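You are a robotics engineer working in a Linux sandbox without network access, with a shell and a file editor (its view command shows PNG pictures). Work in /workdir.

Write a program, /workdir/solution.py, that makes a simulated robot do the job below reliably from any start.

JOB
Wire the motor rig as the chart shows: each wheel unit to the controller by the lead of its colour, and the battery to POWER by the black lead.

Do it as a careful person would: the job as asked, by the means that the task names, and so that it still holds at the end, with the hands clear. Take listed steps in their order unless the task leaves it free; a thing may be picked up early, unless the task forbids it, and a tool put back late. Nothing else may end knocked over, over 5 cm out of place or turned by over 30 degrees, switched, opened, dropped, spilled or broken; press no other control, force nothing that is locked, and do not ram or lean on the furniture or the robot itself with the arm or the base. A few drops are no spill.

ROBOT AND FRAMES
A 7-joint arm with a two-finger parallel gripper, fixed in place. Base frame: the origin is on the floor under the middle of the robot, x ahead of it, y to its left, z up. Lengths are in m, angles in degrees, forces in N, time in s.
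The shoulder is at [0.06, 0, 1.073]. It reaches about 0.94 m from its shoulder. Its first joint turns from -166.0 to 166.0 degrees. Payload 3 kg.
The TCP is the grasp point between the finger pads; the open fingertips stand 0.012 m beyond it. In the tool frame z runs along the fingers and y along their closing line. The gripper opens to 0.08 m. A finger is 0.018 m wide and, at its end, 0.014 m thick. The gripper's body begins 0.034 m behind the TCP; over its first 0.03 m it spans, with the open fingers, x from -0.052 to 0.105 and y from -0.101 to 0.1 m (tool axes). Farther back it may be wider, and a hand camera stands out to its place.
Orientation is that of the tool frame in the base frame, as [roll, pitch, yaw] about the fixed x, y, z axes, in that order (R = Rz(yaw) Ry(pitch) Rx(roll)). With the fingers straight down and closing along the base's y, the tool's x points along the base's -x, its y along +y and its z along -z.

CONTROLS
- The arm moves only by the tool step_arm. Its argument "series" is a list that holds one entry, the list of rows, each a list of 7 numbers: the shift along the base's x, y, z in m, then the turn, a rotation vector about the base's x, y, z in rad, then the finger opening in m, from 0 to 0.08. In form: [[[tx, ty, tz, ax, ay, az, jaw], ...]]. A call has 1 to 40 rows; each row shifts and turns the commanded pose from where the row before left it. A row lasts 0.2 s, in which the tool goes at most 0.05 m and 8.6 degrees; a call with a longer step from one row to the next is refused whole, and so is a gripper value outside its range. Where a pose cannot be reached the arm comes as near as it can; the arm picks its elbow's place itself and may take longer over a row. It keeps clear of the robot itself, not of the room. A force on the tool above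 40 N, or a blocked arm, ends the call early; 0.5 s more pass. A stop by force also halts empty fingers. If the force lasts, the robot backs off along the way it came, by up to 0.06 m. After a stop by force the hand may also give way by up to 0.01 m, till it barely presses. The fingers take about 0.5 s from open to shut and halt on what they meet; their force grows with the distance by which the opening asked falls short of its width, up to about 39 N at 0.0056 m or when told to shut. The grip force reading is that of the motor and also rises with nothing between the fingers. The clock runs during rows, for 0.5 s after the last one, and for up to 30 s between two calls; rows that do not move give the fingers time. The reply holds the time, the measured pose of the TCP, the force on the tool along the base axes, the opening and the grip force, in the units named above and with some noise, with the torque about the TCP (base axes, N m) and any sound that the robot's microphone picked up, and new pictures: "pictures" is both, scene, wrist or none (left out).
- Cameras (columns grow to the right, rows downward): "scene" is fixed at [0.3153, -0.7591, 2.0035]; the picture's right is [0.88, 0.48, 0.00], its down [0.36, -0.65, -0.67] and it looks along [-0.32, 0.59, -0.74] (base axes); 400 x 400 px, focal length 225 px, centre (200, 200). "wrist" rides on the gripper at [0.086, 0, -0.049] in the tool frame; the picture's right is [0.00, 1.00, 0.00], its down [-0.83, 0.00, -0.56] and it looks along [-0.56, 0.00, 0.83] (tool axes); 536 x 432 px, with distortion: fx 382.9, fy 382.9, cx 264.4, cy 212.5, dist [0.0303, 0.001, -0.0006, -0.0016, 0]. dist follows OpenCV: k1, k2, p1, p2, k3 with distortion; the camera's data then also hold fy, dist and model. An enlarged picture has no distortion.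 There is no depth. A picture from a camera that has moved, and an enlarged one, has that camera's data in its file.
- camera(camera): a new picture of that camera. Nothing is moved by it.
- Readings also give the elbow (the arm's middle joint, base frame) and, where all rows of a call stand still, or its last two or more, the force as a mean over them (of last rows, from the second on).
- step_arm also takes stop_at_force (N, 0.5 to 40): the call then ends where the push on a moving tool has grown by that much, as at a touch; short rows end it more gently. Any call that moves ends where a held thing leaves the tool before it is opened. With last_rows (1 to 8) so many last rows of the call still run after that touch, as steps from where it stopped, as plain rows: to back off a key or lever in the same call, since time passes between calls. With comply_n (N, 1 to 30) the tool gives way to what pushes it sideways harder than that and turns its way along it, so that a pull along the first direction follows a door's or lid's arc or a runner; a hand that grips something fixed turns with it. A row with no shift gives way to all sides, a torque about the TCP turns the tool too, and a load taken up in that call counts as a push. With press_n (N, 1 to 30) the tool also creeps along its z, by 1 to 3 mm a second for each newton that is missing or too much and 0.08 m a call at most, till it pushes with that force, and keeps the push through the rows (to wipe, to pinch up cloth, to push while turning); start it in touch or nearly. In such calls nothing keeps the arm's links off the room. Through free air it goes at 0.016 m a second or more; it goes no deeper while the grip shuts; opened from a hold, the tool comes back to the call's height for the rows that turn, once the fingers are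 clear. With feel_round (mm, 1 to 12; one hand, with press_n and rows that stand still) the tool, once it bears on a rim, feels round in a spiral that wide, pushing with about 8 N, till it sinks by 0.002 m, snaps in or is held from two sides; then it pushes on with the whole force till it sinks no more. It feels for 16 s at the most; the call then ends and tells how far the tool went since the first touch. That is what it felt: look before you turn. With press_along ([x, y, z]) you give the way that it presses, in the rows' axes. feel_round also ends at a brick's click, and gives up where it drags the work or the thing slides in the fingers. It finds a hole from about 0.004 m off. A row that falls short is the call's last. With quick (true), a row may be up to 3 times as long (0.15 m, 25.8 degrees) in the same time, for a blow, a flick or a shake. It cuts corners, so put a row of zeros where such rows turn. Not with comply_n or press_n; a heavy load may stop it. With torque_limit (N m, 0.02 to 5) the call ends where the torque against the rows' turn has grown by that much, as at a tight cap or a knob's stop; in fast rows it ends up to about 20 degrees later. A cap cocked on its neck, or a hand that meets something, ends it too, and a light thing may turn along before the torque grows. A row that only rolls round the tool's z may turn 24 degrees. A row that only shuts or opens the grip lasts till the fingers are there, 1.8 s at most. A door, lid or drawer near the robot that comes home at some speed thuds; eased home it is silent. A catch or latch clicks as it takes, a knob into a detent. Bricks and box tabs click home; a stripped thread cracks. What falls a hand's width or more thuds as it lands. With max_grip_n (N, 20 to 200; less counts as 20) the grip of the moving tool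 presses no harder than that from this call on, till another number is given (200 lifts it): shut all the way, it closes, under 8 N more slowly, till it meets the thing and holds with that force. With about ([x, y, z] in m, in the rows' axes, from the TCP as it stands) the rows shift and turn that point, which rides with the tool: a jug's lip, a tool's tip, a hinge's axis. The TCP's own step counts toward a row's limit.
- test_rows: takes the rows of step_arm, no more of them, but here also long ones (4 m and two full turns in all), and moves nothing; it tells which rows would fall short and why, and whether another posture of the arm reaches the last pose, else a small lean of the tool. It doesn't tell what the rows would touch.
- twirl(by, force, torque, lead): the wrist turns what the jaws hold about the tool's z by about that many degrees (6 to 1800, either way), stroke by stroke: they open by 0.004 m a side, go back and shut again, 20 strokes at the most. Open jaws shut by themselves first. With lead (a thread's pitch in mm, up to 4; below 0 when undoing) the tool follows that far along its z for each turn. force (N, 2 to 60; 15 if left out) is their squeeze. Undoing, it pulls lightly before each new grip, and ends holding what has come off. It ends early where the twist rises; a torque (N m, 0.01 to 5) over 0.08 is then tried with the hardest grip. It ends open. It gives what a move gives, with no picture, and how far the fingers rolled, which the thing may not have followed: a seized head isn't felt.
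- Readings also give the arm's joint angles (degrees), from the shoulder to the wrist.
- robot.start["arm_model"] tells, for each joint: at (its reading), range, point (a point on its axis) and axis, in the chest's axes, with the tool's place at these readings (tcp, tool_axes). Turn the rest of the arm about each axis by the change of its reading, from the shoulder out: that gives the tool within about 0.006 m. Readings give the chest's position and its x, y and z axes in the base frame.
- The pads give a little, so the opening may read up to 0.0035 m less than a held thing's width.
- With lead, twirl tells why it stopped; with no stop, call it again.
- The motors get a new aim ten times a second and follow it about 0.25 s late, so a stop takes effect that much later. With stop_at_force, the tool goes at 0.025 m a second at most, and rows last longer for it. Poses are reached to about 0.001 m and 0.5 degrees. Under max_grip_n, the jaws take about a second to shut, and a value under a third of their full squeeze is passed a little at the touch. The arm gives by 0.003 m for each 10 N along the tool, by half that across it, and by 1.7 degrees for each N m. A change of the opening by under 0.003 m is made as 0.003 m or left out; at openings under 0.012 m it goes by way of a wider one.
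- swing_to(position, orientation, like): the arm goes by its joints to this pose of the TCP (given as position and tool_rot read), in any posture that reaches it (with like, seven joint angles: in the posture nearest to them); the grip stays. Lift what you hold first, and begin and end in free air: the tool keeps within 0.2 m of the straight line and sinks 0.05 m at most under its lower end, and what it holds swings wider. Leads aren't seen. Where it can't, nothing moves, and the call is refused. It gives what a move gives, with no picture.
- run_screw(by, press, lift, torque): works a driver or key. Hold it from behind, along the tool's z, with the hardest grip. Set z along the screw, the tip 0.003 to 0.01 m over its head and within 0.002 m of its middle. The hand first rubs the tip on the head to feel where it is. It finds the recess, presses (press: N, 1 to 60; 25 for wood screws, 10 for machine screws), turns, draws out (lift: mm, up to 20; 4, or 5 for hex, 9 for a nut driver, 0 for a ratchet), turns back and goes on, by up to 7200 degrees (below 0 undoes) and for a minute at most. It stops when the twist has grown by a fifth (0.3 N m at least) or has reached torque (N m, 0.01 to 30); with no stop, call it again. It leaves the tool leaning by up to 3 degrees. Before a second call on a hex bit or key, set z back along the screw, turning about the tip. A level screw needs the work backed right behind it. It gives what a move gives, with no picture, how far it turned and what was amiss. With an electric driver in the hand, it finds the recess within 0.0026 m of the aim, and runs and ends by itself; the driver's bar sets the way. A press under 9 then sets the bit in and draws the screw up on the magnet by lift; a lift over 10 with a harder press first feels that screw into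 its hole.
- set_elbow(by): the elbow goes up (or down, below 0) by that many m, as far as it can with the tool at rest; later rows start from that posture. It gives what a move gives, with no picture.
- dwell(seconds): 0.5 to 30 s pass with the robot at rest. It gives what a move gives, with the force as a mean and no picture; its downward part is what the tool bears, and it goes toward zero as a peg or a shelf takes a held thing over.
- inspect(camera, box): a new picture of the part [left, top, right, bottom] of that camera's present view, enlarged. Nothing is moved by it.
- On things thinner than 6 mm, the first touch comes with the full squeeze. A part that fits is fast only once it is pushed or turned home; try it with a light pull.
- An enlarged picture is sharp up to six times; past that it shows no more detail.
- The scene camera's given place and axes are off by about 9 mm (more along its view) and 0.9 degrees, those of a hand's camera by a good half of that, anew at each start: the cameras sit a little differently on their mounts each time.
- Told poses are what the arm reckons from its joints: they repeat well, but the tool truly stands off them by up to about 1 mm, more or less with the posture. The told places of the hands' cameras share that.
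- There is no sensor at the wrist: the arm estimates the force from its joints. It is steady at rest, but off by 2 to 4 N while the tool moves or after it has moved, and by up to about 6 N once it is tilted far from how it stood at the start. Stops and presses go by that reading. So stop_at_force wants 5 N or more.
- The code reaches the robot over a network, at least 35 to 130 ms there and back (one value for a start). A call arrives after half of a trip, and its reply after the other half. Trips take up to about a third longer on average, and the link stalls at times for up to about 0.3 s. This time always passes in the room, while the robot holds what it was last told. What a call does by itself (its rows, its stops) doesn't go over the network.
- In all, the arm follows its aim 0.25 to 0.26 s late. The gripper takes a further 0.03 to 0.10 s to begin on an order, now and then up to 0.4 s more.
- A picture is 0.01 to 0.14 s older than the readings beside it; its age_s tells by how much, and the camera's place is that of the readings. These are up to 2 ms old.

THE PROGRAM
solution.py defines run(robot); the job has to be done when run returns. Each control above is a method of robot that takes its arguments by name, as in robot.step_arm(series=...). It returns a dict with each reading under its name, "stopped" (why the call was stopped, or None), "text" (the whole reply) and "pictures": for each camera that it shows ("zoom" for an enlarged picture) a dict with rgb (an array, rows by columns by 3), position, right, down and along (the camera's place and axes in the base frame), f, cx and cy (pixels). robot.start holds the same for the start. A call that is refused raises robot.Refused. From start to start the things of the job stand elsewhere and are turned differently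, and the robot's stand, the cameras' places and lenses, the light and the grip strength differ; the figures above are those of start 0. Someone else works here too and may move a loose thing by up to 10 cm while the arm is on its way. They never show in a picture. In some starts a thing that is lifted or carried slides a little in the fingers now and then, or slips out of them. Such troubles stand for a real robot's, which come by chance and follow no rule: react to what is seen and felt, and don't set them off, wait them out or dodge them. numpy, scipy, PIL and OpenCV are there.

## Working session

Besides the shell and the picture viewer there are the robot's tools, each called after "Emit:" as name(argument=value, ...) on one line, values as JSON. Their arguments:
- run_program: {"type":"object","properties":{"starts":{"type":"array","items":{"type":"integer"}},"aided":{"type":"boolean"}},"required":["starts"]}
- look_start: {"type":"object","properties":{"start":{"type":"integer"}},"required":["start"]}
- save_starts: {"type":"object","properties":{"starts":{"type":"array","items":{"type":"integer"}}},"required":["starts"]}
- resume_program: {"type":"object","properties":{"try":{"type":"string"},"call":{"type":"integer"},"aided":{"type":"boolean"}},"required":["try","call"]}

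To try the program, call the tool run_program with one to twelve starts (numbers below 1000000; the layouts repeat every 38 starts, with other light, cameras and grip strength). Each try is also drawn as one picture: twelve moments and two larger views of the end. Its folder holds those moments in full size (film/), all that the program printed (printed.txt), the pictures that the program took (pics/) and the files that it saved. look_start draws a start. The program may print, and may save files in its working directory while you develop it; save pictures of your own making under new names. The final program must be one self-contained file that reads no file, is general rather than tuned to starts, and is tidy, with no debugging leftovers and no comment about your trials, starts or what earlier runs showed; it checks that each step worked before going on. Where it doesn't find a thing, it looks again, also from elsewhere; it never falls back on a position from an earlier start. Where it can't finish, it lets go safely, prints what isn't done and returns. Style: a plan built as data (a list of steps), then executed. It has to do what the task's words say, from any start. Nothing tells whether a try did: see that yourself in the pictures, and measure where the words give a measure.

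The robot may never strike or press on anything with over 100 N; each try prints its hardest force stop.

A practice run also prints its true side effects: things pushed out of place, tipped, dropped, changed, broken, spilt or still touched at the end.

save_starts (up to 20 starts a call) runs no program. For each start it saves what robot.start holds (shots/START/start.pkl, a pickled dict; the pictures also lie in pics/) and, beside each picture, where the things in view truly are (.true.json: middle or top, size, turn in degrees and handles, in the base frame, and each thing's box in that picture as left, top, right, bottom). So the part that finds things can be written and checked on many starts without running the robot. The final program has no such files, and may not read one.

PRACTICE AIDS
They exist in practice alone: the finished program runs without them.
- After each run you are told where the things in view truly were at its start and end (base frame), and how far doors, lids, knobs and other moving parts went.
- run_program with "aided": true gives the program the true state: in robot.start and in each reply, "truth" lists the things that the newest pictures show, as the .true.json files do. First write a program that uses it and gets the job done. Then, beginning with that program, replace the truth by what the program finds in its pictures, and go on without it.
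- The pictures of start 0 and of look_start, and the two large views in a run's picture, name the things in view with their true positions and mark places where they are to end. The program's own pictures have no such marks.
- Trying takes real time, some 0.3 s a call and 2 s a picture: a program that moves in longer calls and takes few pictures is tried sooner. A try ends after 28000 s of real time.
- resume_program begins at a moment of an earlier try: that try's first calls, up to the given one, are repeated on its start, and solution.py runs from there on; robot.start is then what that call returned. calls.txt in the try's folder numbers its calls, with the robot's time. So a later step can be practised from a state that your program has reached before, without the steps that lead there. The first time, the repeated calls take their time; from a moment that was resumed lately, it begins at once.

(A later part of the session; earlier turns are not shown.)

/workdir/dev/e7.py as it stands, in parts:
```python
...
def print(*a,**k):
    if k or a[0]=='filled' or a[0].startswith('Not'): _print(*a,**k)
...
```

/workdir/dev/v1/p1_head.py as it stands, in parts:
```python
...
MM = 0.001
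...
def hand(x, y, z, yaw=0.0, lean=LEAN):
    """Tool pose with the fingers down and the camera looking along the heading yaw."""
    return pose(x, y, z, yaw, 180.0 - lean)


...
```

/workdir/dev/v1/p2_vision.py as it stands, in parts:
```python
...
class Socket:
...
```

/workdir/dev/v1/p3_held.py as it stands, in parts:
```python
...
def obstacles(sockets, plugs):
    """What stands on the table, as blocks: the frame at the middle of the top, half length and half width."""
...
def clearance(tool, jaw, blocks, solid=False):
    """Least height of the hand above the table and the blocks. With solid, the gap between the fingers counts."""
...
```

```bash
cd /workdir/dev; cat pv.py; ls ../runs | tail -14; cat ../runs/025_start25/printed.txt; ls ../runs/025_start25/pics | head -100 | tr '\n' ' '; sed -n 215,300p ../runs/025_start25/calls.txt | cut -c1-200
```

```text
import sys,cv2,numpy as np,glob
exec('def sheet'+open('/workdir/dev/replay.py').read().split('def sheet')[1])
ims=[]
for a in sys.argv[2:]:
    d,ks=a.split(':'); F=sorted(glob.glob('/workdir/runs/%s/pics/*_wrist.png'%d))
    for k in ks.split(','):
        for f in (F[int(k.split('-')[0]):int(k.split('-')[1])+1] if '-' in k else [F[int(k)]]):
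            im=(255*(cv2.imread(f)[...,::-1]/255)**0.75).astype(np.uint8).copy(); cv2.putText(im,'%d (%s)'%(F.index(f),f[-13:-10]),(3,30),0,1,(255,255,0),2); ims.append(im)
c=int(sys.argv[1]); sheet(ims,c,scale=min(1,1650/536/c))
024_start92
024_start94
025_start20
025_start21
025_start22
025_start23
025_start24
025_start25
025_start26
025_start27
025_start28
025_start29
025_start30
025_start31
connect the green lead to the wheel unit: the plug has to be turned first
connect the blue lead to the controller: the arm was stopped in row 1: the force on the tool changed by as much as was asked; the commanded pose now lies on the row's line, as far along as the tool got
connect the blue lead to the controller: the arm was stopped in row 2: the force on the tool changed by as much as was asked; the commanded pose now lies on the row's line, as far along as the tool got
check the wiring: not every plug is home
connect the red lead to the wheel unit: the hand had no room at the plug
connect the red lead to the wheel unit: the hand had no room at the plug
connect the red lead to the wheel unit: the hand had no room at the plug
connect the red lead to the wheel unit: the hand had no room at the plug
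connect the red lead to the wheel unit: the hand had no room at the plug
connect the red lead to the wheel unit: the hand had no room at the plug
check the wiring: not every plug is home
connect the red lead to the wheel unit: the hand had no room at the plug
connect the red lead to the wheel unit: the hand had no room at the plug
connect the red lead to the wheel unit: the hand had no room at the plug
connect the red lead to the wheel unit: the hand had no room at the plug
connect the red lead to the wheel unit: the hand had no room at the plug
connect the red lead to the wheel unit: the hand had no room at the plug
check the wiring: not every plug is home
Not done: the red lead to the wheel unit.
000_scene.json 000_scene.png 000_wrist.json 000_wrist.png 001_wrist.json 001_wrist.png 002_wrist.json 002_wrist.png 003_wrist.json 003_wrist.png 005_wrist.json 005_wrist.png 006_wrist.json 006_wrist.png 008_wrist.json 008_wrist.png 009_wrist.json 009_wrist.png 010_wrist.json 010_wrist.png 018_wrist.json 018_wrist.png 021_wrist.json 021_wrist.png 022_zoom.json 022_zoom.png 037_wrist.json 037_wrist.png 046_wrist.json 046_wrist.png 054_wrist.json 054_wrist.png 062_wrist.json 062_wrist.png 065_wrist.json 065_wrist.png 066_zoom.json 066_zoom.png 080_wrist.json 080_wrist.png 088_wrist.json 088_wrist.png 090_wrist.json 090_wrist.png 091_zoom.json 091_zoom.png 105_wrist.json 105_wrist.png 112_wrist.json 112_wrist.png 115_wrist.json 115_wrist.png 116_zoom.json 116_zoom.png 130_wrist.json 130_wrist.png 137_wrist.json 137_wrist.png 140_wrist.json 140_wrist.png 141_zoom.json 141_zoom.png 154_wrist.json 154_wrist.png 161_wrist.json 161_wrist.png 164_wrist.json 164_wrist.png 165_zoom.json 165_zoom.png 178_wrist.json 178_wrist.png 179_wrist.json 179_wrist.png 186_wrist.json 186_wrist.png 194_wrist.json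 194_wrist.png 195_wrist.json 195_wrist.png 202_wrist.json 202_wrist.png 205_wrist.json 205_wrist.png 206_zoom.json 206_zoom.png 218_wrist.json 218_wrist.png 236_wrist.json 236_wrist.png 237_wrist.json 237_wrist.png 238_wrist.json 238_wrist.png 239_wrist.json 239_wrist.png 240_wrist.json 240_wrist.png 241_wrist.json 241_wrist.png 215 466.8 s step_arm
216 468.2 s step_arm
217 470.7 s step_arm
218 472.1 s step_arm
219 474.6 s step_arm
220 477.1 s step_arm
221 479.2 s step_arm
222 480.4 s step_arm
223 483.6 s step_arm
224 484.6 s step_arm
225 491.8 s step_arm
226 492.8 s step_arm
227 492.8 s inspect
228 495.8 s step_arm
229 496.9 s step_arm
230 497.9 s step_arm
231 499.9 s step_arm
232 501.5 s step_arm
233 503.1 s step_arm
234 504.6 s step_arm
235 506.0 s step_arm
236 507.0 s step_arm
237 508.0 s step_arm
238 510.2 s step_arm
239 512.4 s step_arm
240 514.2 s step_arm
241 516.1 s step_arm
242 517.9 s step_arm
243 519.5 s step_arm
244 521.7 s step_arm
245 525.7 s step_arm
246 533.0 s step_arm
247 535.3 s step_arm
248 544.1 s step_arm
249 546.3 s step_arm
250 553.5 s step_arm
251 555.7 s step_arm
252 564.5 s step_arm
253 566.7 s step_arm
254 576.2 s step_arm
255 578.4 s step_arm
256 586.9 s step_arm
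257 588.7 s step_arm
258 590.5 s step_arm
259 592.3 s step_arm
260 593.9 s step_arm
261 596.1 s step_arm
262 605.8 s step_arm
263 608.0 s step_arm
264 613.8 s step_arm
265 616.0 s step_arm
266 625.1 s step_arm
267 627.4 s step_arm
268 636.6 s step_arm
269 638.8 s step_arm
270 646.4 s step_arm
271 648.6 s step_arm
272 656.6 s step_arm
273 658.4 s step_arm
274 660.2 s step_arm
275 662.0 s step_arm
276 664.5 s step_arm
```

```bash
cd /workdir/dev; ls ../runs/025_start25/pics/*_wrist.png | wc -l; python3 pv.py 3 025_start25:33-44
```

```text
82
```

View /workdir/pics/m.png

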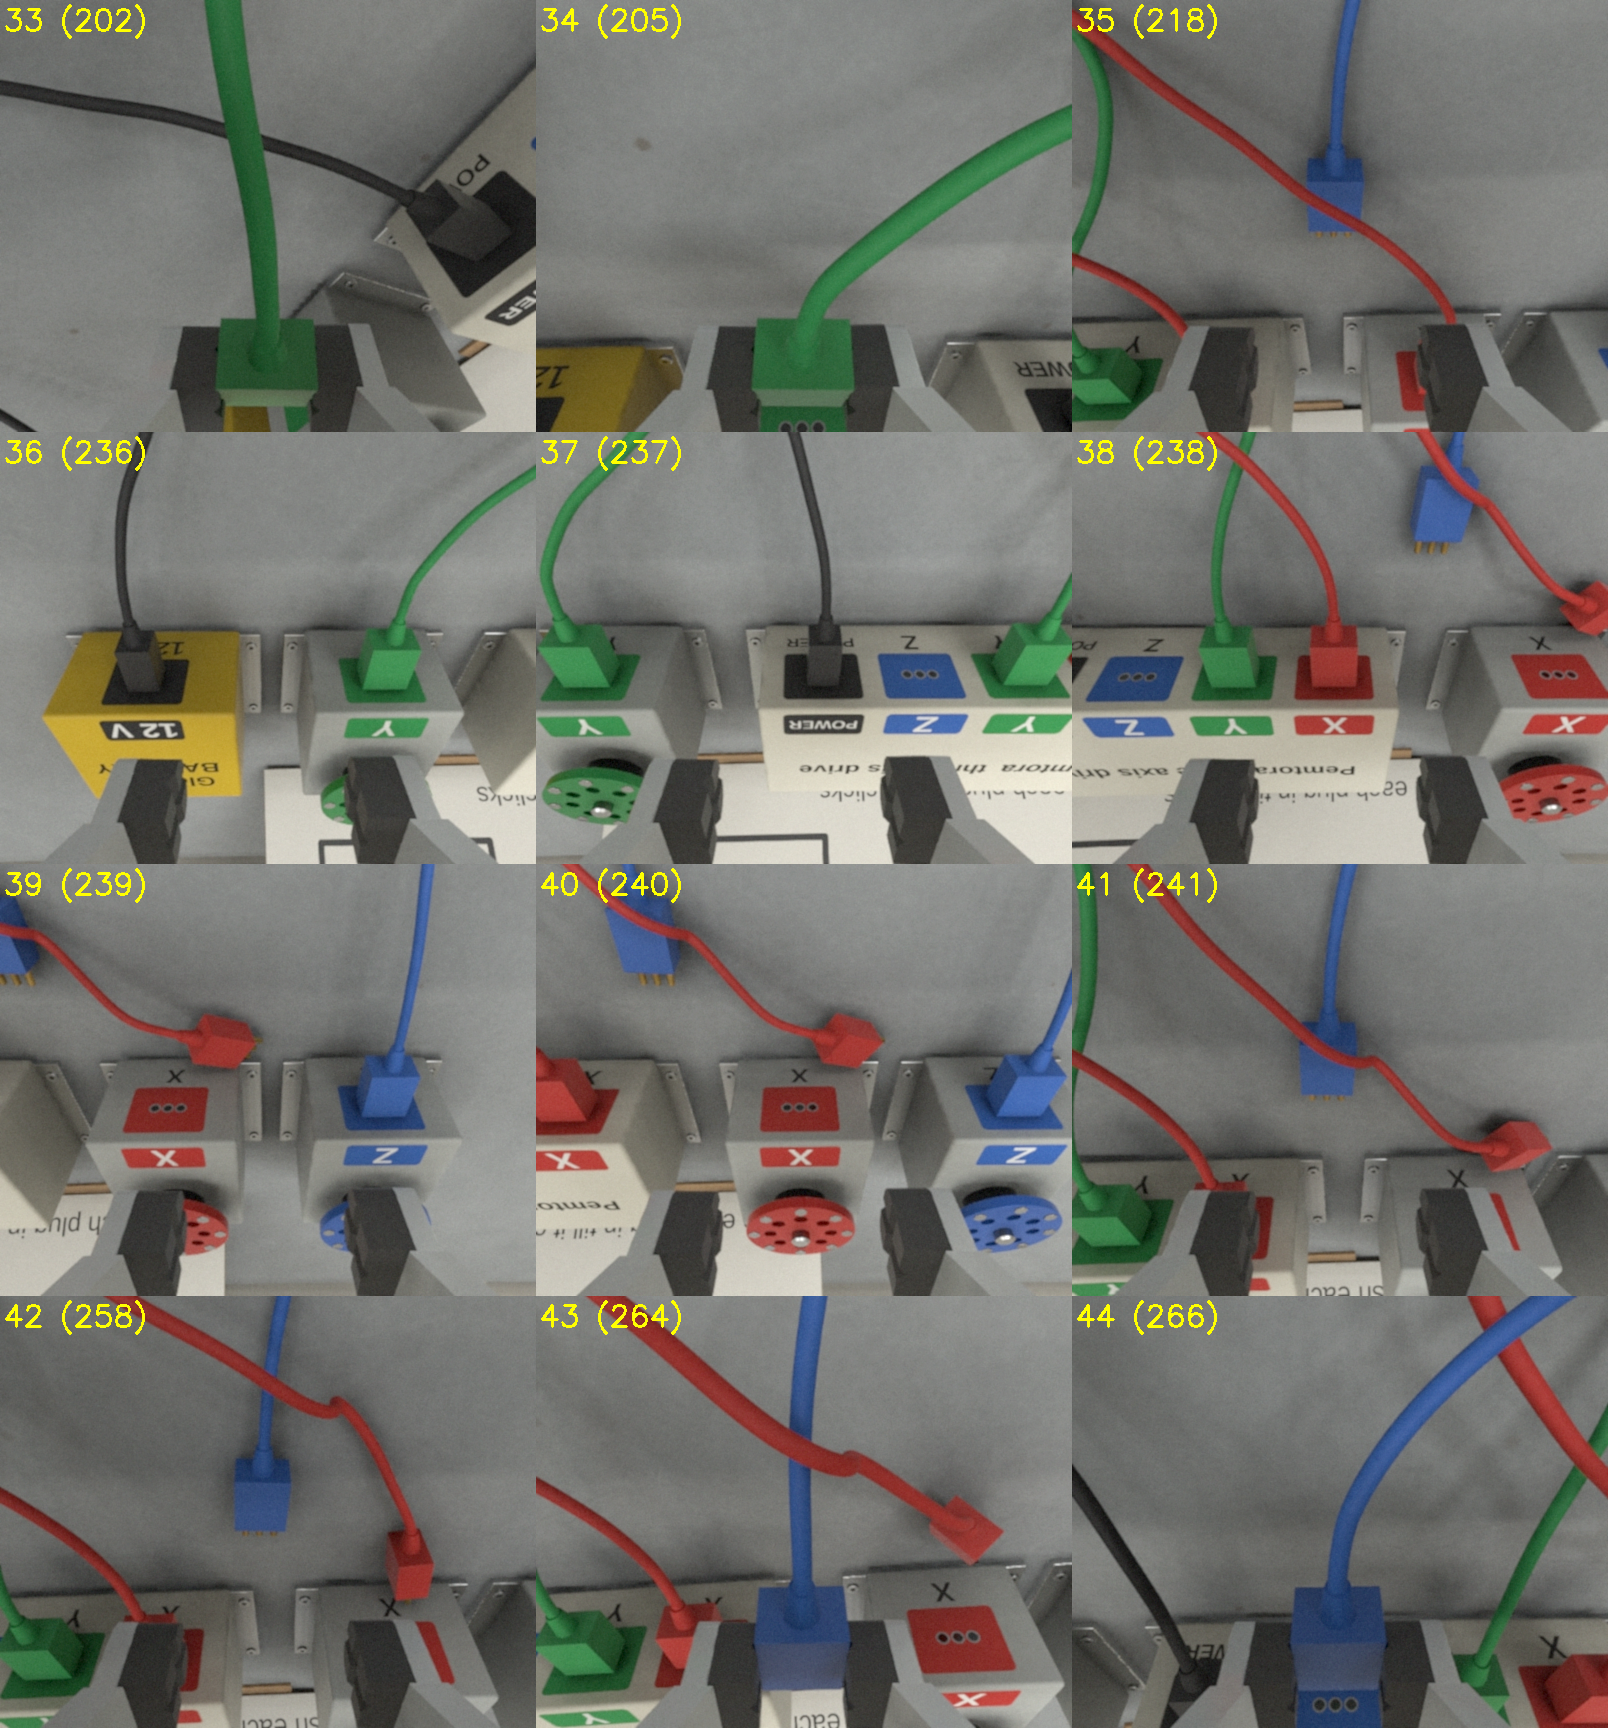

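```bash
cd /workdir/dev; python3 pv.py 4 025_start25:45-60
```

```text
(no output)
```

View /workdir/pics/m.png

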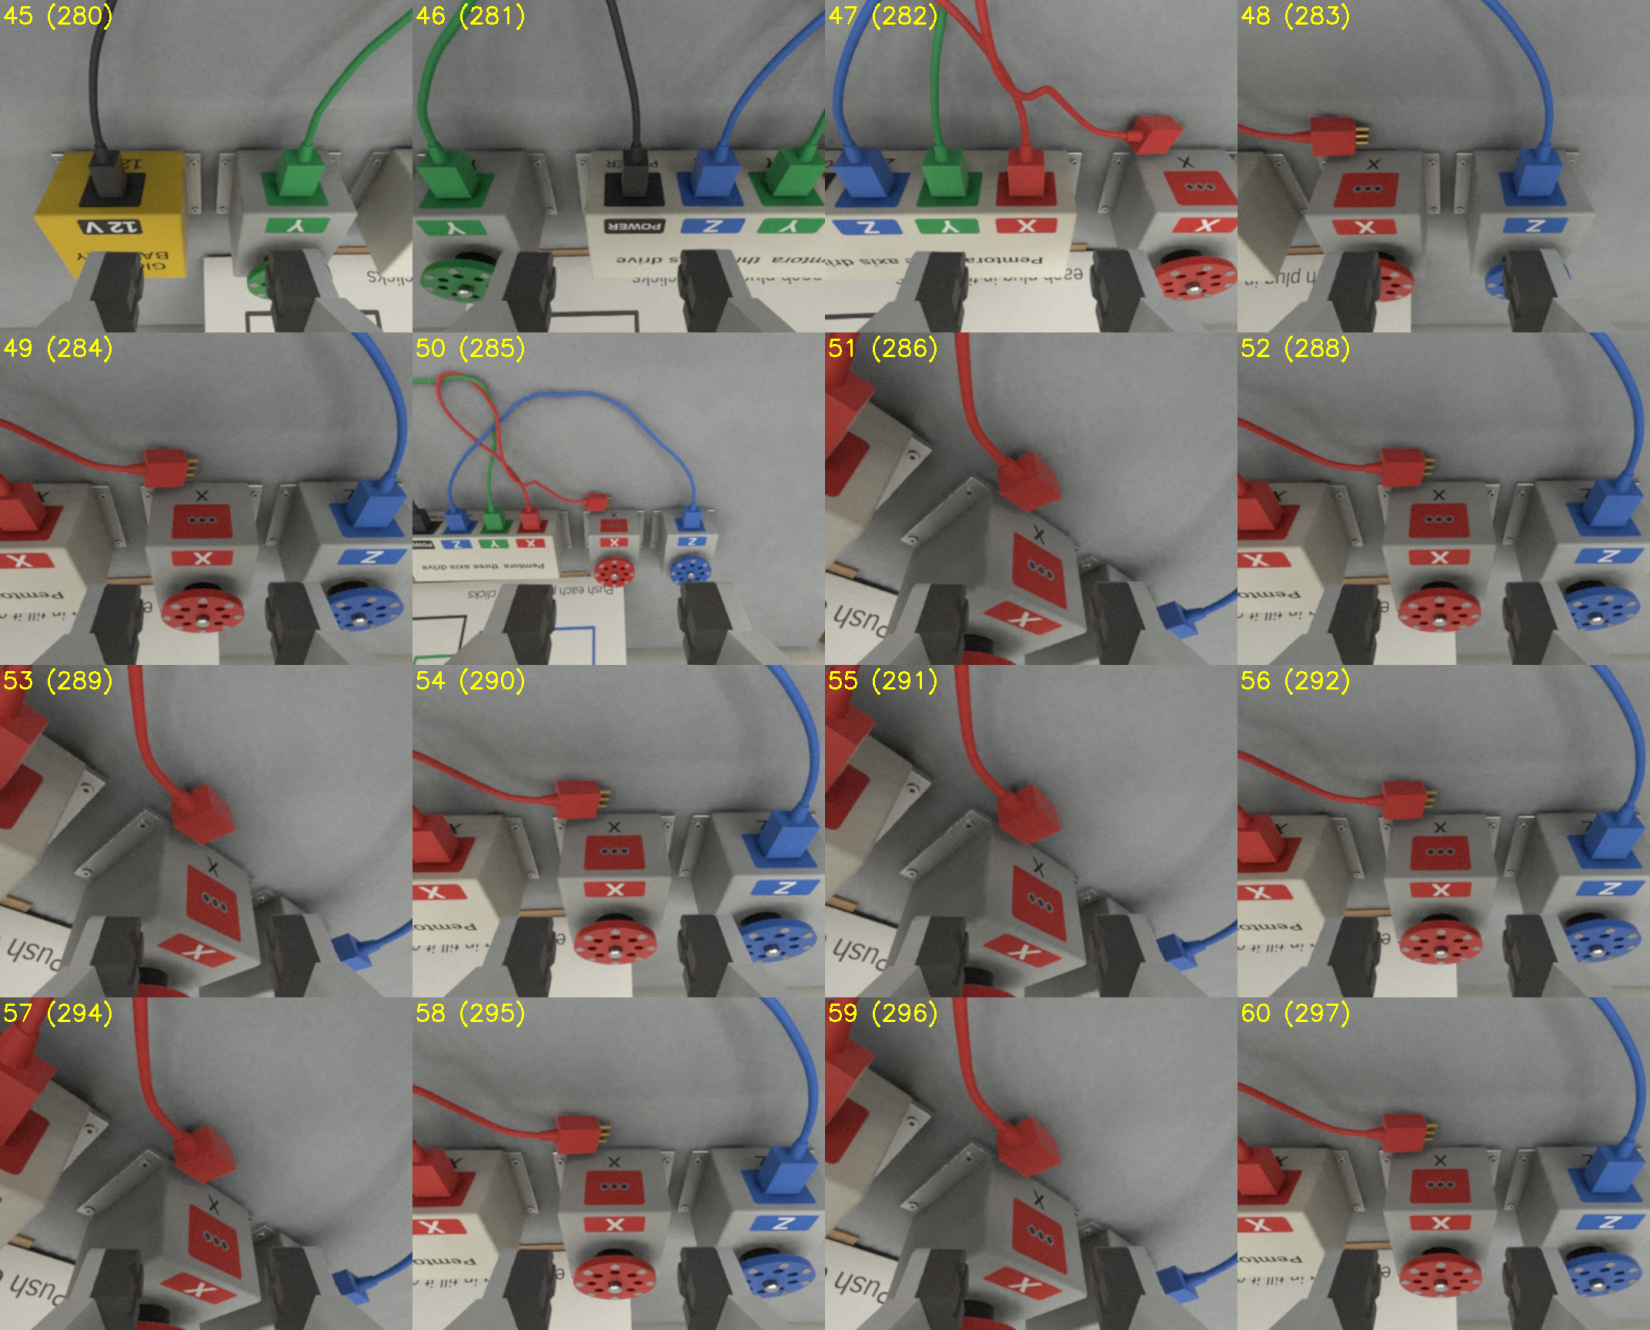

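```bash
cd /workdir/dev; sed -n '/^# -.*plug/,$p' p2_vision.py | head -330; grep -n "^# ---" p2_vision.py
```

```text
# ---------------------------------------------------------------- the plugs

@dataclass(eq=False)
class Plug:
    """A plug that lies on the table, in the rig's frame."""
    colour: str
    x: float
    y: float
    yaw: float = 0.0
    roll: float = 0.0
    score: float = 0.0

    @cached_property
    def section(self):
        """Width and height as it lies."""
        return np.abs(pose(roll=self.roll)[1:3, 1:3]) @ [BODY_WIDTH[self.colour], BODY_HEIGHT]

    @cached_property
    def frame(self):
        return pose(self.x, self.y, self.section[1] / 2 - SOCKET_HEIGHT, self.yaw, 0, self.roll)

    def distance(self, other):
        return np.hypot(self.x - other.x, self.y - other.y)


def plug_parts(colour):
    """Corner points of a plug's body, its sleeve and the first bit of its cable."""
    def ring(x, radius):
        angles = np.arange(12) * np.pi / 6
        return np.c_[np.full(12, x), radius * np.cos(angles), radius * np.sin(angles)]

    back, side = -BODY_LENGTH / 2, BODY_WIDTH[colour] / 2
    end = back - SLEEVE_LENGTH
    return (grid([back, -back - 0.5 * MM], [-side, side], [-BODY_HEIGHT / 2, BODY_HEIGHT / 2]),
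            np.r_[ring(back, 4 * MM), ring(end, 2.8 * MM)],
            np.r_[ring(end, 2 * MM), ring(end - 12 * MM, 2 * MM)])


def match_plug(view, mask, rig, plug, reach):
    """Slide the plug's outline over the mask, seen from above, to where it fits best."""
    cell, half = 0.5 * MM, 84
    slack = int(reach / cell)
    middle = plug.frame[:3, 3]
    eye = (inverse(rig) @ view.camera())[:3, 3]
    shape = np.zeros((2 * half + 1,) * 2, np.float32)
    for part in plug_parts(plug.colour):
        rays = apply(plug.frame, part) - eye
        flat = eye + rays * (middle[2] - eye[2]) / rays[:, 2:]
        fill_hull(shape, (flat - middle)[:, :2] / cell + half, 1)
    rim = cv2.dilate(shape, np.ones((13, 13), np.uint8)) - shape
    steps = np.arange(-half - slack, half + slack + 1) * cell
    patch = sample(mask, view.project(rig, middle + np.stack(np.meshgrid(steps, steps, [0]), axis=-1)[:, :, 0]))
    scores = cv2.matchTemplate(patch, (shape - 0.8 * rim) / shape.sum(), cv2.TM_CCORR)
    _, score, _, (column, row) = cv2.minMaxLoc(cv2.GaussianBlur(scores, (0, 0), 0.8))
    return Plug(plug.colour, plug.x + (column - slack) * cell, plug.y + (row - slack) * cell,
                (plug.yaw + 180) % 360 - 180, plug.roll, score)


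def refine_plug(view, rig, plug):
    """Fit the body's edges to the picture; the score then also counts how many of them are there."""
    half = np.array([BODY_LENGTH - MM, BODY_WIDTH[plug.colour], BODY_HEIGHT]) / 2
    middle = np.array([-0.5 * MM, 0, 0])
    frame = rig @ plug.frame
    eye = (inverse(frame) @ view.camera())[:3, 3]
    edges = []
    for axis, (s, t), end in itertools.product(range(3), grid([-1, 1], [-1, 1]), (-0.85, 0.85)):
        side = np.roll([0, s, t], axis)
        if (side * eye - half).max() > 0.12 * np.linalg.norm(eye):
            edges.append(middle + half * [side, np.roll([end, s, t], axis)])
    edges = apply(pose(roll=plug.roll), edges)
    frame = frame @ pose(roll=-plug.roll)
    pixel = np.linalg.norm(eye) / view.focal[0]
    steps = np.arange(-3.5, 3.6, 0.5) * MM
    tried = grid(steps, steps, [0], np.arange(-16, 17, 2))
    turns = Rotation.from_euler("z", tried[:, 3:], degrees=True).as_matrix()
    points = np.einsum("nij,ekj->neki", turns, edges) + tried[:, None, None, :3]
    strength = np.linalg.norm(contrast(view, view.project(frame, points), max(1.0, 0.5 * MM / pixel)), axis=-1)
    start = tried[np.argmax(np.sqrt(strength).sum(axis=1))]
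    values, seen = fit_edges([view], lambda v, p: v.project(frame @ pose(*p), edges), start,
                             [2 * MM, 2 * MM, 0.1 * MM, 5], (2,), noise=0.35)
    if seen.mean() < 0.6:
        return replace(plug, score=(plug.score + 0.55) / 2)
    x, y, _ = apply(inverse(rig) @ frame, values[:3])
    return replace(plug, x=x, y=y, yaw=plug.yaw + values[3], score=(plug.score + seen.mean()) / 2)


def cable_share(view, mask, frame):
    """How much of a cable shows behind the plug that is at frame."""
    fan = grid(np.arange(2, 21, 2), np.linspace(-0.5, 0.5, 7))
    points = np.c_[-21 - fan[:, 0], fan[:, 0] * fan[:, 1], -0.2 * fan[:, 0]] * MM
    return sample(mask, view.project(frame, points)).reshape(-1, 7).max(axis=1).mean()


def fit_plug(view, mask, rig, guess):
    """The plug near guess that fits the picture best, once for each way round."""
    def matched(plug, turns, reach):
        return max((match_plug(view, mask, rig, replace(plug, yaw=plug.yaw + turn), reach) for turn in turns),
                   key=lambda fit: fit.score)

    rough = matched(guess, range(0, 360, 15), 10 * MM)
    for way in (0, 180):
        plug = matched(matched(rough, range(way - 16, way + 17, 4), 4 * MM), range(-3, 4), 2 * MM)
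        if plug.score > 0.45:
            plug = refine_plug(view, rig, plug)
            yield replace(plug, score=plug.score - 0.2 * (1 - cable_share(view, mask, rig @ plug.frame)))


def overhung(view, rig, plug):
    """Whether another lead may hang over the plug, where it would come between the fingers."""
    column = grid(np.arange(-9, 10, 3), np.arange(-10, 11), np.arange(8, 34, 5)) * MM
    pixels = view.project(rig @ plug.frame @ pose(roll=-plug.roll), column)
    return sample(view.other_leads(plug.colour), pixels).mean() > 0.06


def spot_plugs(view, rig, colour, thorough=True):
    """The plugs of this colour that lie in front of the rig, the clearest first; unless thorough, only clear ones."""
    mask = np.maximum(view.mask(colour), 0.4 * view.other_leads(colour))    # other leads may hide a part
    level = BODY_HEIGHT / 2 - SOCKET_HEIGHT
    table = np.stack(np.meshgrid(np.arange(-0.42, 0, MM), np.arange(-0.65, 0.65, MM), [level]), axis=-1)[:, :, 0]
    flat = sample(mask, view.project(rig, table))
    bridged = cv2.morphologyEx((flat > 0.5).astype(np.uint8), cv2.MORPH_CLOSE, np.ones((9, 9), np.uint8))
    solid = bridged * (flat > 0.3)
    solid[:, -2:] = 0
    girth = cv2.distanceTransform(solid, cv2.DIST_L2, 5)
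    plugs = []
    for _ in range(8):
        peak = np.unravel_index(np.argmax(girth), girth.shape)
        if girth[peak] < 5.5:
            break
        if girth[peak] > 22:
            labels, _ = ndimage.label(girth > 4)
            girth[labels == labels[peak]] = 0
            continue
        cv2.circle(girth, (int(peak[1]), int(peak[0])), 17, 0, -1)
        x, y, _ = table[peak]
        fits = list(fit_plug(view, mask, rig, Plug(colour, x, y)))
        if thorough and fits and max(fit.score for fit in fits) < 0.87:      # it may lie on a cable, or on edge
            for roll in (-30, 30) if colour == "black" else (-25, 25, -50, 50, 90):
                rolled = fit_plug(view, mask, rig, Plug(colour, x, y, roll=roll))
                fits += [replace(fit, score=fit.score - 0.03) for fit in rolled]
        for fit in fits:
            corners = view.project(rig @ fit.frame, np.concatenate(plug_parts(colour)[:2]))
            whole = sample(view.unhidden, corners).min() > 0.5
            if whole and fit.score > (0.62 if thorough else 0.8) and fit.x < -8 * MM:
                plugs.append(fit)
    plugs.sort(key=lambda plug: -plug.score)
    return [p for i, p in enumerate(plugs) if all(p.distance(q) > 12 * MM for q in plugs[:i])]


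1:# ---------------------------------------------------------------- pictures
178:# ---------------------------------------------------------------- the fingers as a gauge
206:# ---------------------------------------------------------------- the rig
348:# ---------------------------------------------------------------- the plugs
```

```bash
cd /workdir/dev; sed -n '/^class Socket/,/^def /p' p2_vision.py | head -40; cat e5.py; echo ------; cat e7.py; echo -----; cat mkres.py; cat b.sh; cat ed.py
```

```text
class Socket:
    colour: str
    unit: str
    y: float                # along the rig
    filled: bool = False
    tried: bool = False     # a plug has been brought to it

    @property
    def seat(self):
        """The frame of a plug that is home."""
        return pose(-BODY_LENGTH / 2, self.y)

    def __str__(self):
        return f"{self.colour} lead to the {self.unit}"


def panel_scores(view, mask, rig, middles):
_print=print
def print(*a,**k):
    if k or a[0]=='filled' or a[0].startswith('Not'): _print(*a,**k)
U=np.array([1e3,1e3,1e3,1,1,1])
LIMIT=1100
def instrument(job,rec):
    out=open('log.txt','w'); arm=job.arm; job.ev=[]; job.gaps=[]
    def say(*a): print('[%d]'%(len(rec.log)-1),*a,file=out,flush=True)
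    def ev(s): job.ev.append('%d:%s'%(len(rec.log)-1,s))
    def wrap(name,after=None,before=None,o=job):
        f=getattr(o,name)
        def g(*a,**k):
            if before: before(*a)
            try: r=f(*a,**k)
            except Trouble as e:
                if not hasattr(e,'said'): e.said=1; say('  TROUBLE in',name,e); ev(str(e).replace('the ','')[:24] if 'arm was' not in str(e) else str(e)[20:60])
                raise
            if after: after(r,*a)
            return r
        setattr(o,name,g)
    near=lambda c,p: min(tplugs(rec,job,c)+[np.zeros(5)],key=lambda t:np.linalg.norm(t[:3]-p*1000))
    wrap('find_rig'); wrap('survey'); wrap('check')
    wrap('find_plugs',lambda r,a:say('rig',job.rig[:3,3]*1000,round(heading(job.rig[:3,0]),2),'mount',arm.mount.error*U,'\n',*[c+''.join(map(pl,p)) for c,p in job.plugs.items()]))
    def start(s,a): job.cur=s; say('CONNECT',s,a)
    wrap('connect',before=start)
    def aside(s,c,a): job.cur=s; say('ASIDE',s,a); ev('aside')
    wrap('move_aside',before=aside)
    def saw(r,v,*a):
        if hasattr(job,'cur'): c=job.cur.colour; say('  saw',c,*map(pl,r.get(c,[])),*tplugs(rec,job,c))
    wrap('note_plugs',saw)
    looks=lambda:sum(bool(r['pictures']) for n,k,r in rec.log)
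    def loc0(s): job.n0=looks()
    wrap('locate',lambda r,s:ev('search%d'%(looks()-job.n0)) if looks()-job.n0>1 else 0,loc0)
    wrap('pick',lambda r,p,a:say('  picked',arm.opening,arm.reading['grasp_force'],job.held.values*U,'cover',job.held.covered(arm.last_view),job.held.tangled))
    wrap('drag_out',before=lambda *a:(say('  DRAG'),ev('drag')))
    wrap('lay_down',before=lambda *a:say('  LAY DOWN'))
    wrap('press_home',before=lambda s,g:(say('  PRESS HOME',g),ev('press')))
    def pres(seen,s):
        P=inverse(job.rig)@arm.last_view.tool@job.held.frame; c=apply(P,[-0.0005,0,0]); t=near(s.colour,c)
        say('  hold',job.held.values*U,*(('err',c*1000-t[:3],round(np.degrees(-P[2,0])-t[4],1),'yaw',t[3]) if t.any() else ()))
    wrap('present',pres)
    def mv(r,*a):
        if arm.reading['time_s']>LIMIT: raise SystemError('too long')
        if 'feel_round' in rec.log[-1][1]: ev('feel')
        if 'pop' in str(arm.reading.get('heard')): ev('POP')
        if arm.reading['stopped']: say('    STOP',arm.reading['stopped'][:200])
        if job.held is not None and hasattr(job,'cur') and job.depth()>-0.0025:
            P=inverse(job.rig@pose(0,job.cur.y))@arm.tool@job.held.tip; say('      ',(P[:3,3]*1000).round(1),'F',(arm.force@job.rig[:3,:3]).round(1),arm.reading.get('heard',''))
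        elif arm.reading.get('heard'): say('    heard',arm.reading['heard'])
    wrap('move',mv,o=arm)
    wrap('lift_elbow',lambda r:ev('elbow') if rec.log[-1][0]=='set_elbow' else 0,o=arm)
    global gap_at
    g0=gap_at
    def gap_at(v,r,s):
        g=g0(v,r,s); job.gaps.append('-' if g is None else '%.1f'%(g*1000)); return g
    job.wrap=wrap; job.say=say; job.note=ev
_run=run; _Job=Job
def tweak(job): pass
def run(robot):
    global Job
    rec=Rec(robot); job=_Job(rec); instrument(job,rec); tweak(job); Job=lambda r:job
    try:
        _run(rec); job.arm.look()
    finally:
        print('filled',sum(s.filled for s in job.sockets),*job.ev,'|',*job.gaps[-8:]); rec.save({'rig':job.rig,'mount':(job.arm.mount.told,job.arm.mount.error),'ys':[(s.colour,s.unit,s.y) for s in job.sockets]})
------

def resume(robot):
    rec=Rec(robot); job=Job(rec)
    job.rig=np.array([[0.7070203880787757, -0.707193095271451, 0.0003111933838301965, 0.4512458973347293], [0.7071931637401415, 0.7070203193878078, -0.0003116600256762934, 0.5488357376166856], [3.837726033995858e-07, 0.00044042382594817125, 0.9999999030133485, 0.7801900677186956], [0.0, 0.0, 0.0, 1.0]]); m=job.arm.mount; m.told=np.array([[0.0017784906187677807, -0.826587172857579, -0.5628059013891324, 0.08571314255224824], [0.999997633010102, 0.0021754869772347973, -3.507998219953734e-05, 0.00021653317254068105], [0.001253373572493166, -0.5628045068438301, 0.8265890854172713, -0.049421466237145384], [0.0, 0.0, 0.0, 1.0]]); m.error=np.array([0.0006457525820358194, -0.002509123269352829, 0.004837947717037986, -0.2120240234035604, 0.02751953309123235, -0.14335160275452297]); m.samples=[0]*9
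    job.sockets=[Socket(*s) for s in [('red', 'controller', 0.06999778999266225), ('red', 'wheel unit', 0.17601285426813823), ('green', 'controller', 0.023917761858738836), ('green', 'wheel unit', -0.17408091139086188), ('blue', 'controller', -0.022102620235210126), ('blue', 'wheel unit', 0.2759946614883983), ('black', 'controller', -0.0681725893116088), ('black', 'battery', -0.2840897672801273)]]
    return rec,job
def save(rec,job): rec.save({'rig':job.rig,'mount':(job.arm.mount.told,job.arm.mount.error),'ys':[(s.colour,s.unit,s.y) for s in job.sockets]})

_print=print
def print(*a,**k):
    if k or a[0]=='filled' or a[0].startswith('Not'): _print(*a,**k)
U=np.array([1e3,1e3,1e3,1,1,1])
LIMIT=1100
def instrument(job,rec):
    out=open('log.txt','w'); arm=job.arm; job.ev=[]; job.gaps=[]
    def say(*a): print('[%d]'%(len(rec.log)-1),*a,file=out,flush=True)
    def ev(s): job.ev.append('%d:%s'%(len(rec.log)-1,s))
    def wrap(name,after=None,before=None,o=job):
        f=getattr(o,name)
        def g(*a,**k):
            if before: before(*a)
            try: r=f(*a,**k)
            except Trouble as e:
                if not hasattr(e,'said'): e.said=1; say('  TROUBLE in',name,e); ev(str(e).replace('the ','')[:24] if 'arm was' not in str(e) else str(e)[20:60])
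                raise
            if after: after(r,*a)
            return r
        setattr(o,name,g)
    near=lambda c,p: min(tplugs(rec,job,c)+[np.zeros(5)],key=lambda t:np.linalg.norm(t[:3]-p*1000))
    wrap('find_rig'); wrap('survey'); wrap('check')
    wrap('find_plugs',lambda r,a:say('rig',job.rig[:3,3]*1000,round(heading(job.rig[:3,0]),2),'mount',arm.mount.error*U,'\n',*[c+''.join(map(pl,p)) for c,p in job.plugs.items()]))
    def start(s,a): job.cur=s; say('CONNECT',s,a)
    wrap('connect',before=start)
    def aside(s,c,a): job.cur=s; say('ASIDE',s,a); ev('aside')
    wrap('move_aside',before=aside)
    def saw(r,v,*a):
        if hasattr(job,'cur'): c=job.cur.colour; say('  saw',c,*map(pl,r.get(c,[])),*tplugs(rec,job,c))
    wrap('note_plugs',saw)
    looks=lambda:sum(bool(r['pictures']) for n,k,r in rec.log)
    def loc0(s): job.n0=looks()
    wrap('locate',lambda r,s:ev('search%d'%(looks()-job.n0)) if looks()-job.n0>1 else 0,loc0)
    wrap('pick',lambda r,p,a:say('  picked',arm.opening,arm.reading['grasp_force'],job.held.values*U,'cover',job.held.covered(arm.last_view),job.held.tangled))
    wrap('drag_out',before=lambda *a:(say('  DRAG'),ev('drag')))
    wrap('lay_down',before=lambda *a:say('  LAY DOWN'))
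    wrap('press_home',before=lambda s,g:(say('  PRESS HOME',g),ev('press')))
    def pres(seen,s):
        P=inverse(job.rig)@arm.last_view.tool@job.held.frame; c=apply(P,[-0.0005,0,0]); t=near(s.colour,c)
        say('  hold',job.held.values*U,*(('err',c*1000-t[:3],round(np.degrees(-P[2,0])-t[4],1),'yaw',t[3]) if t.any() else ()))
    wrap('present',pres)
    def mv(r,*a):
        if arm.reading['time_s']>LIMIT: raise SystemError('too long')
        if 'feel_round' in rec.log[-1][1]: ev('feel')
        if 'pop' in str(arm.reading.get('heard')): ev('POP')
        if arm.reading['stopped']: say('    STOP',arm.reading['stopped'][:200])
        if job.held is not None and hasattr(job,'cur') and job.depth()>-0.0025:
            P=inverse(job.rig@pose(0,job.cur.y))@arm.tool@job.held.tip; say('      ',(P[:3,3]*1000).round(1),'F',(arm.force@job.rig[:3,:3]).round(1),arm.reading.get('heard',''))
        elif arm.reading.get('heard'): say('    heard',arm.reading['heard'])
    wrap('move',mv,o=arm)
    wrap('lift_elbow',lambda r:ev('elbow') if rec.log[-1][0]=='set_elbow' else 0,o=arm)
    global gap_at
    g0=gap_at
    def gap_at(v,r,s):
        g=g0(v,r,s); job.gaps.append('-' if g is None else '%.1f'%(g*1000)); return g
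    job.wrap=wrap; job.say=say; job.note=ev
_run=run; _Job=Job
def tweak(job): pass
def run(robot):
    global Job
    rec=Rec(robot); job=_Job(rec); instrument(job,rec); tweak(job); Job=lambda r:job
    try:
        _run(rec); job.arm.look()
    finally:
        print('filled',sum(s.filled for s in job.sockets),*job.ev,'|',*job.gaps[-8:]); rec.save({'rig':job.rig,'mount':(job.arm.mount.told,job.arm.mount.error),'ys':[(s.colour,s.unit,s.y) for s in job.sockets]})
def run(robot):
    rec,job=resume(robot); instrument(job,rec); job.arm.jaw=0.04
    for s in job.sockets: s.filled=(s.colour,s.unit)!=('red','controller') and s.colour!='black'
    s=[s for s in job.sockets if (s.colour,s.unit)==('red','controller')][0]
    job.plugs['red']=[Plug('red',-.074,.08,-28)]
    try: execute([Step('c',partial(job.connect,s),5)],rec); job.look_from(hand(-.2,.1,.25))
    finally: print('filled',sum(s.filled for s in job.sockets),*job.ev); save(rec,job)
-----
# prints code that rebuilds a Job at a moment of an earlier run
import sys; exec(open('/workdir/dev/replay.py').read()); exec(open('/workdir/dev/hv.py').read())
log,ex=rawrec(sys.argv[1])
print('''
def resume(robot):
    rec=Rec(robot); job=Job(rec)
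    job.rig=np.array(%r); m=job.arm.mount; m.told=np.array(%r); m.error=np.array(%r); m.samples=[0]*9
    job.sockets=[Socket(*s) for s in %r]
    return rec,job
def save(rec,job): rec.save({'rig':job.rig,'mount':(job.arm.mount.told,job.arm.mount.error),'ys':[(s.colour,s.unit,s.y) for s in job.sockets]})
'''%(ex['rig'].tolist(),ex['mount'][0].tolist(),ex['mount'][1].tolist(),[(a,b,float(c)) for a,b,c in ex['ys']]))
#!/bin/bash
cd /workdir/dev; if [ -n "$1" ]; then cat p[0-9]_*.py rec.py $1 > ../solution.py; else cat p[0-9]_*.py > ../solution.py; fi; python3 -m py_compile ../solution.py; rm -rf ../__pycache__
def rep(f,*pairs):
    s=open(f).read()
    for a,b in zip(pairs[::2],pairs[1::2]):
        assert s.count(a)==1,(s.count(a),a); s=s.replace(a,b)
    open(f,'w').write(s)
def between(f,a,b,new):
    s=open(f).read(); i=s.index(a); j=s.index(b,i+1) if b else len(s); open(f,'w').write(s[:i]+new+s[j:])
```

```bash
cd /workdir/dev; cat e6.py; cat stops.py; cat fl.py
```

```text
_print=print
def print(*a,**k):
    if k or a[0]=='filled' or a[0].startswith('Not'): _print(*a,**k)
U=np.array([1e3,1e3,1e3,1,1,1])
LIMIT=1100
def instrument(job,rec):
    out=open('log.txt','w'); arm=job.arm; job.ev=[]; job.gaps=[]
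    def say(*a): print('[%d]'%(len(rec.log)-1),*a,file=out,flush=True)
    def ev(s): job.ev.append('%d:%s'%(len(rec.log)-1,s))
    def wrap(name,after=None,before=None,o=job):
        f=getattr(o,name)
        def g(*a,**k):
            if before: before(*a)
            try: r=f(*a,**k)
            except Trouble as e:
                if not hasattr(e,'said'): e.said=1; say('  TROUBLE in',name,e); ev(str(e).replace('the ','')[:24] if 'arm was' not in str(e) else str(e)[20:60])
                raise
            if after: after(r,*a)
            return r
        setattr(o,name,g)
    near=lambda c,p: min(tplugs(rec,job,c)+[np.zeros(5)],key=lambda t:np.linalg.norm(t[:3]-p*1000))
    wrap('find_rig'); wrap('survey'); wrap('check')
    wrap('find_plugs',lambda r,a:say('rig',job.rig[:3,3]*1000,round(heading(job.rig[:3,0]),2),'mount',arm.mount.error*U,'\n',*[c+''.join(map(pl,p)) for c,p in job.plugs.items()]))
    def start(s,a): job.cur=s; say('CONNECT',s,a)
    wrap('connect',before=start)
    def aside(s,c,a): job.cur=s; say('ASIDE',s,a); ev('aside')
    wrap('move_aside',before=aside)
    def saw(r,v,*a):
        if hasattr(job,'cur'): c=job.cur.colour; say('  saw',c,*map(pl,r.get(c,[])),*tplugs(rec,job,c))
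    wrap('note_plugs',saw)
    looks=lambda:sum(bool(r['pictures']) for n,k,r in rec.log)
    def loc0(s): job.n0=looks()
    wrap('locate',lambda r,s:ev('search%d'%(looks()-job.n0)) if looks()-job.n0>1 else 0,loc0)
    wrap('pick',lambda r,p,a:say('  picked',arm.opening,arm.reading['grasp_force'],job.held.values*U,'cover',job.held.covered(arm.last_view),job.held.tangled))
    wrap('drag_out',before=lambda *a:(say('  DRAG'),ev('drag')))
    wrap('lay_down',before=lambda *a:say('  LAY DOWN'))
    wrap('press_home',before=lambda s,g:(say('  PRESS HOME',g),ev('press')))
    def pres(seen,s):
        P=inverse(job.rig)@arm.last_view.tool@job.held.frame; c=apply(P,[-0.0005,0,0]); t=near(s.colour,c)
        say('  hold',job.held.values*U,*(('err',c*1000-t[:3],round(np.degrees(-P[2,0])-t[4],1),'yaw',t[3]) if t.any() else ()))
    wrap('present',pres)
    def mv(r,*a):
        if arm.reading['time_s']>LIMIT: raise SystemError('too long')
        if 'feel_round' in rec.log[-1][1]: ev('feel')
        if 'pop' in str(arm.reading.get('heard')): ev('POP')
        if arm.reading['stopped']: say('    STOP',arm.reading['stopped'][:200])
        if job.held is not None and hasattr(job,'cur') and job.depth()>-0.0025:
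            P=inverse(job.rig@pose(0,job.cur.y))@arm.tool@job.held.tip; say('      ',(P[:3,3]*1000).round(1),'F',(arm.force@job.rig[:3,:3]).round(1),arm.reading.get('heard',''))
        elif arm.reading.get('heard'): say('    heard',arm.reading['heard'])
    wrap('move',mv,o=arm)
    wrap('lift_elbow',lambda r:ev('elbow') if rec.log[-1][0]=='set_elbow' else 0,o=arm)
    global gap_at
    g0=gap_at
    def gap_at(v,r,s):
        g=g0(v,r,s); job.gaps.append('-' if g is None else '%.1f'%(g*1000)); return g
    job.wrap=wrap; job.say=say; job.note=ev
_run=run; _Job=Job
def tweak(job): pass
def run(robot):
    global Job
    rec=Rec(robot); job=_Job(rec); instrument(job,rec); tweak(job); Job=lambda r:job
    try:
        _run(rec); job.arm.look()
    finally:
        print('filled',sum(s.filled for s in job.sockets),*job.ev,'|',*job.gaps[-8:]); rec.save({'rig':job.rig,'mount':(job.arm.mount.told,job.arm.mount.error),'ys':[(s.colour,s.unit,s.y) for s in job.sockets]})
MIX=0.35
LIMIT=1400
def tweak(job):
    rng=np.random.default_rng(int(np.asarray(job.arm.robot.start['pictures']['wrist']['rgb']).sum())%100000); arm=job.arm
    def drop(tag):
        job.note('DROP'+tag); job.say('  DROP',tag); arm.grip(0.03); arm.grip(0.0); job.check_grip()
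    if rng.random()<MIX:
        job.note('RANDOM')
        def order(F):
            S=list(F.places); O=[[S[i] for i in rng.permutation(len(S))] for _ in range(300)]
            cross=lambda s,w:np.diff([f[1,3] for f in F.ends(s.colour,w).values()])[0]<0.05
            return max(O,key=lambda o:sum(min(F.risk(s,o[i:]),1)-9*cross(s,o[i+1:]) for i,s in enumerate(o)))
        Forecast.order=order; Forecast.moves_aside=lambda F,o:[]
        return
    p0=job.present
    def present(s):
        k=rng.integers(4) if rng.random()<0.35 else -1
        if k==0: drop('lift')
        if k==1: arm.move(job.before(s,-0.045,z=0.03)); drop('carry')
        p0(s)
        if k==2: drop('45')
        if k==3: arm.move(job.before(s,-0.004),step=0.01); drop('face')
    job.present=present
exec(open('/workdir/dev/replay.py').read())
log,ex=loadrec(sys.argv[1]); rig=pose(.5557,.5853,.7797,45.1) if ex is None else ex['rig']
def line(i):
    n,k,r=log[i]
    if 'position' not in r: return print(i,n)
    T=inverse(rig)@pose(*r['position'],*r['tool_rot'][::-1])
    print(i,n,{a:b for a,b in k.items() if a!='series'},len(k.get('series',[[]])[0]),(T[:3,3]*1000).round(1),'yaw %.1f lean %.1f'%(heading(-T[:3,0]),r['tool_rot'][1]),'F',(r['contact_force']@rig[:3,:3]).round(1),r['gripper_width'],r['time_s'],(r['stopped'] or '')[:110],r.get('heard',''))
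if len(sys.argv)>2:
    for i in range(int(sys.argv[2]),int(sys.argv[3])+1): line(i)
else:
    for i,(n,k,r) in enumerate(log):
        if r.get('stopped'): line(i-1); line(i)
# first far views and last view of runs
exec(open('/workdir/dev/replay.py').read())
def rawrec(d): return pickle.load(open('/workdir/runs/%s/rec.pkl'%d,'rb'))
ims=[]
for a in sys.argv[2:]:
    d,_,ks=a.partition(':'); log,ex=rawrec(d); W=[i for i,(n,k,r) in enumerate(log) if r['pictures']]
    def far():
        F=[i for i in W if 'position' in log[i][2] and abs(log[i][2]['position'][2]-1.08)<0.012 and i>0]
        return F[:2][::-1]+[W[-1]]
    for i in (far() if not ks else [max(w for w in W if w<=int(k)) for k in ks.split(',')]):
        p=log[i][2]['pictures']; im=cv2.imdecode((p.get('wrist') or p.get('zoom') or p.get('scene'))['rgb'],1); im=(255*(im/255)**0.75).astype(np.uint8); txt(im,'%s %d'%(d,i)); ims.append(im)
c=int(sys.argv[1]); sheet(ims,c,scale=min(1,1650/536/c))
```

```bash
cd /workdir/dev; cat > t13.py <<'E'
import glob
exec(''.join(open(f).read() for f in sorted(glob.glob('/workdir/dev/p[0-9]_*.py'))))
S=[Socket(*s) for s in [('red','controller',.069),('red','wheel unit',.175),('green','controller',.023),('green','wheel unit',-.175),('blue','controller',-.023),('blue','wheel unit',.275),('black','controller',-.069),('black','battery',-.285)]]
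for free in S:
    for s in S: s.filled=s is not free
    B=obstacles(S,[])
    print(free)
    for x in (-14,-16,-18,-22,-30):
        row=''
        for dy in range(-100,101,5):
            ok=[l for l in (10,14,18,22) if clearance(hand(x*MM,free.y+dy*MM,-25*MM,lean=l),0.,B)>0]
            row+={10:'.',14:'4',18:'8',22:'2'}[ok[0]] if ok else 'X'
        print('  ',x,row)
E
python3 t13.py
```

```text
red lead to the controller
   -14 XXXXXXXXXXXXXXXXXXXXXXXXXXXXXXXXXXXXXXXXX
   -16 XXXXXXXXXXXXXXXXXXX.......22222222XXXXXXX
   -18 XXXXXXXXXXXXXXXXXXX.......88888888XXXXXXX
   -22 XXXXXXXXXXXXXXXXXXX.......44444444XXXXXXX
   -30 XXXXXXXXXXXXXXXXXXX...............XXXXXXX
red lead to the wheel unit
   -14 XXXXXXXXXXXXXXXXXXXXXXXXXXXXXXXXXXXXXXXXX
   -16 XXXXXXX22222222222222222222222222XXXXXXXX
   -18 XXXXXXX88888888888888888888888888XXXXXXXX
   -22 XXXXXXX44444444444444444444444444XXXXXXXX
   -30 XXXXXXX..........................XXXXXXXX
green lead to the controller
   -14 XXXXXXXXXXXXXXXXXXXXXXXXXXXXXXXXXXXXXXXXX
   -16 XXXXXXXXXXXXXXXXXXX...XXXXXXXXXXXXXXX2222
   -18 XXXXXXXXXXXXXXXXXXX...XXXXXXXXXXXXXXX8888
   -22 XXXXXXXXXXXXXXXXXXX...XXXXXXXXXXXXXXX4444
   -30 XXXXXXXXXXXXXXXXXXX...XXXXXXXXXXXXXXX....
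green lead to the wheel unit
   -14 XXXXXXXXXXXXXXXXXXXXXXXXXXXXXXXXXXXXXXXXX
   -16 XXXXXX2222222222222222222222222222XXXXXXX
   -18 XXXXXX8888888888888888888888888888XXXXXXX
   -22 XXXXXX4444444444444444444444444444XXXXXXX
   -30 XXXXXX............................XXXXXXX
blue lead to the controller
   -14 XXXXXXXXXXXXXXXXXXXXXXXXXXXXXXXXXXXXXXXXX
   -16 2222XXXXXXXXXXXXXX....XXXXXXXXXXXXXXXXXXX
   -18 8888XXXXXXXXXXXXXX....XXXXXXXXXXXXXXXXXXX
   -22 4444XXXXXXXXXXXXXX....XXXXXXXXXXXXXXXXXXX
   -30 ....XXXXXXXXXXXXXX....XXXXXXXXXXXXXXXXXXX
blue lead to the wheel unit
   -14 XXXXXXXXXXXXXXXXXXXXXXXXXXXXXXXXXX2244444
   -16 XXXXXXXX2222222222222222222222222222.....
   -18 XXXXXXXX8888888888888888888888888888.....
   -22 XXXXXXXX4444444444444444444444444444.....
   -30 XXXXXXXX.................................
black lead to the controller
   -14 XXXXXXXXXXXXXXXXXXXXXXXXXXXXXXXXXXXXXXXXX
   -16 XXXXXXX22222222.......XXXXXXXXXXXXXXXXXXX
   -18 XXXXXXX88888888.......XXXXXXXXXXXXXXXXXXX
   -22 XXXXXXX44444444.......XXXXXXXXXXXXXXXXXXX
   -30 XXXXXXX...............XXXXXXXXXXXXXXXXXXX
black lead to the battery
   -14 44444444444444444444XXXXXXXXXXXXXXXXXXXXX
   -16 ...........................22222222XXXXXX
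   -18 ...........................88888888XXXXXX
   -22 ...........................44444444XXXXXX
   -30 ...................................XXXXXX
```

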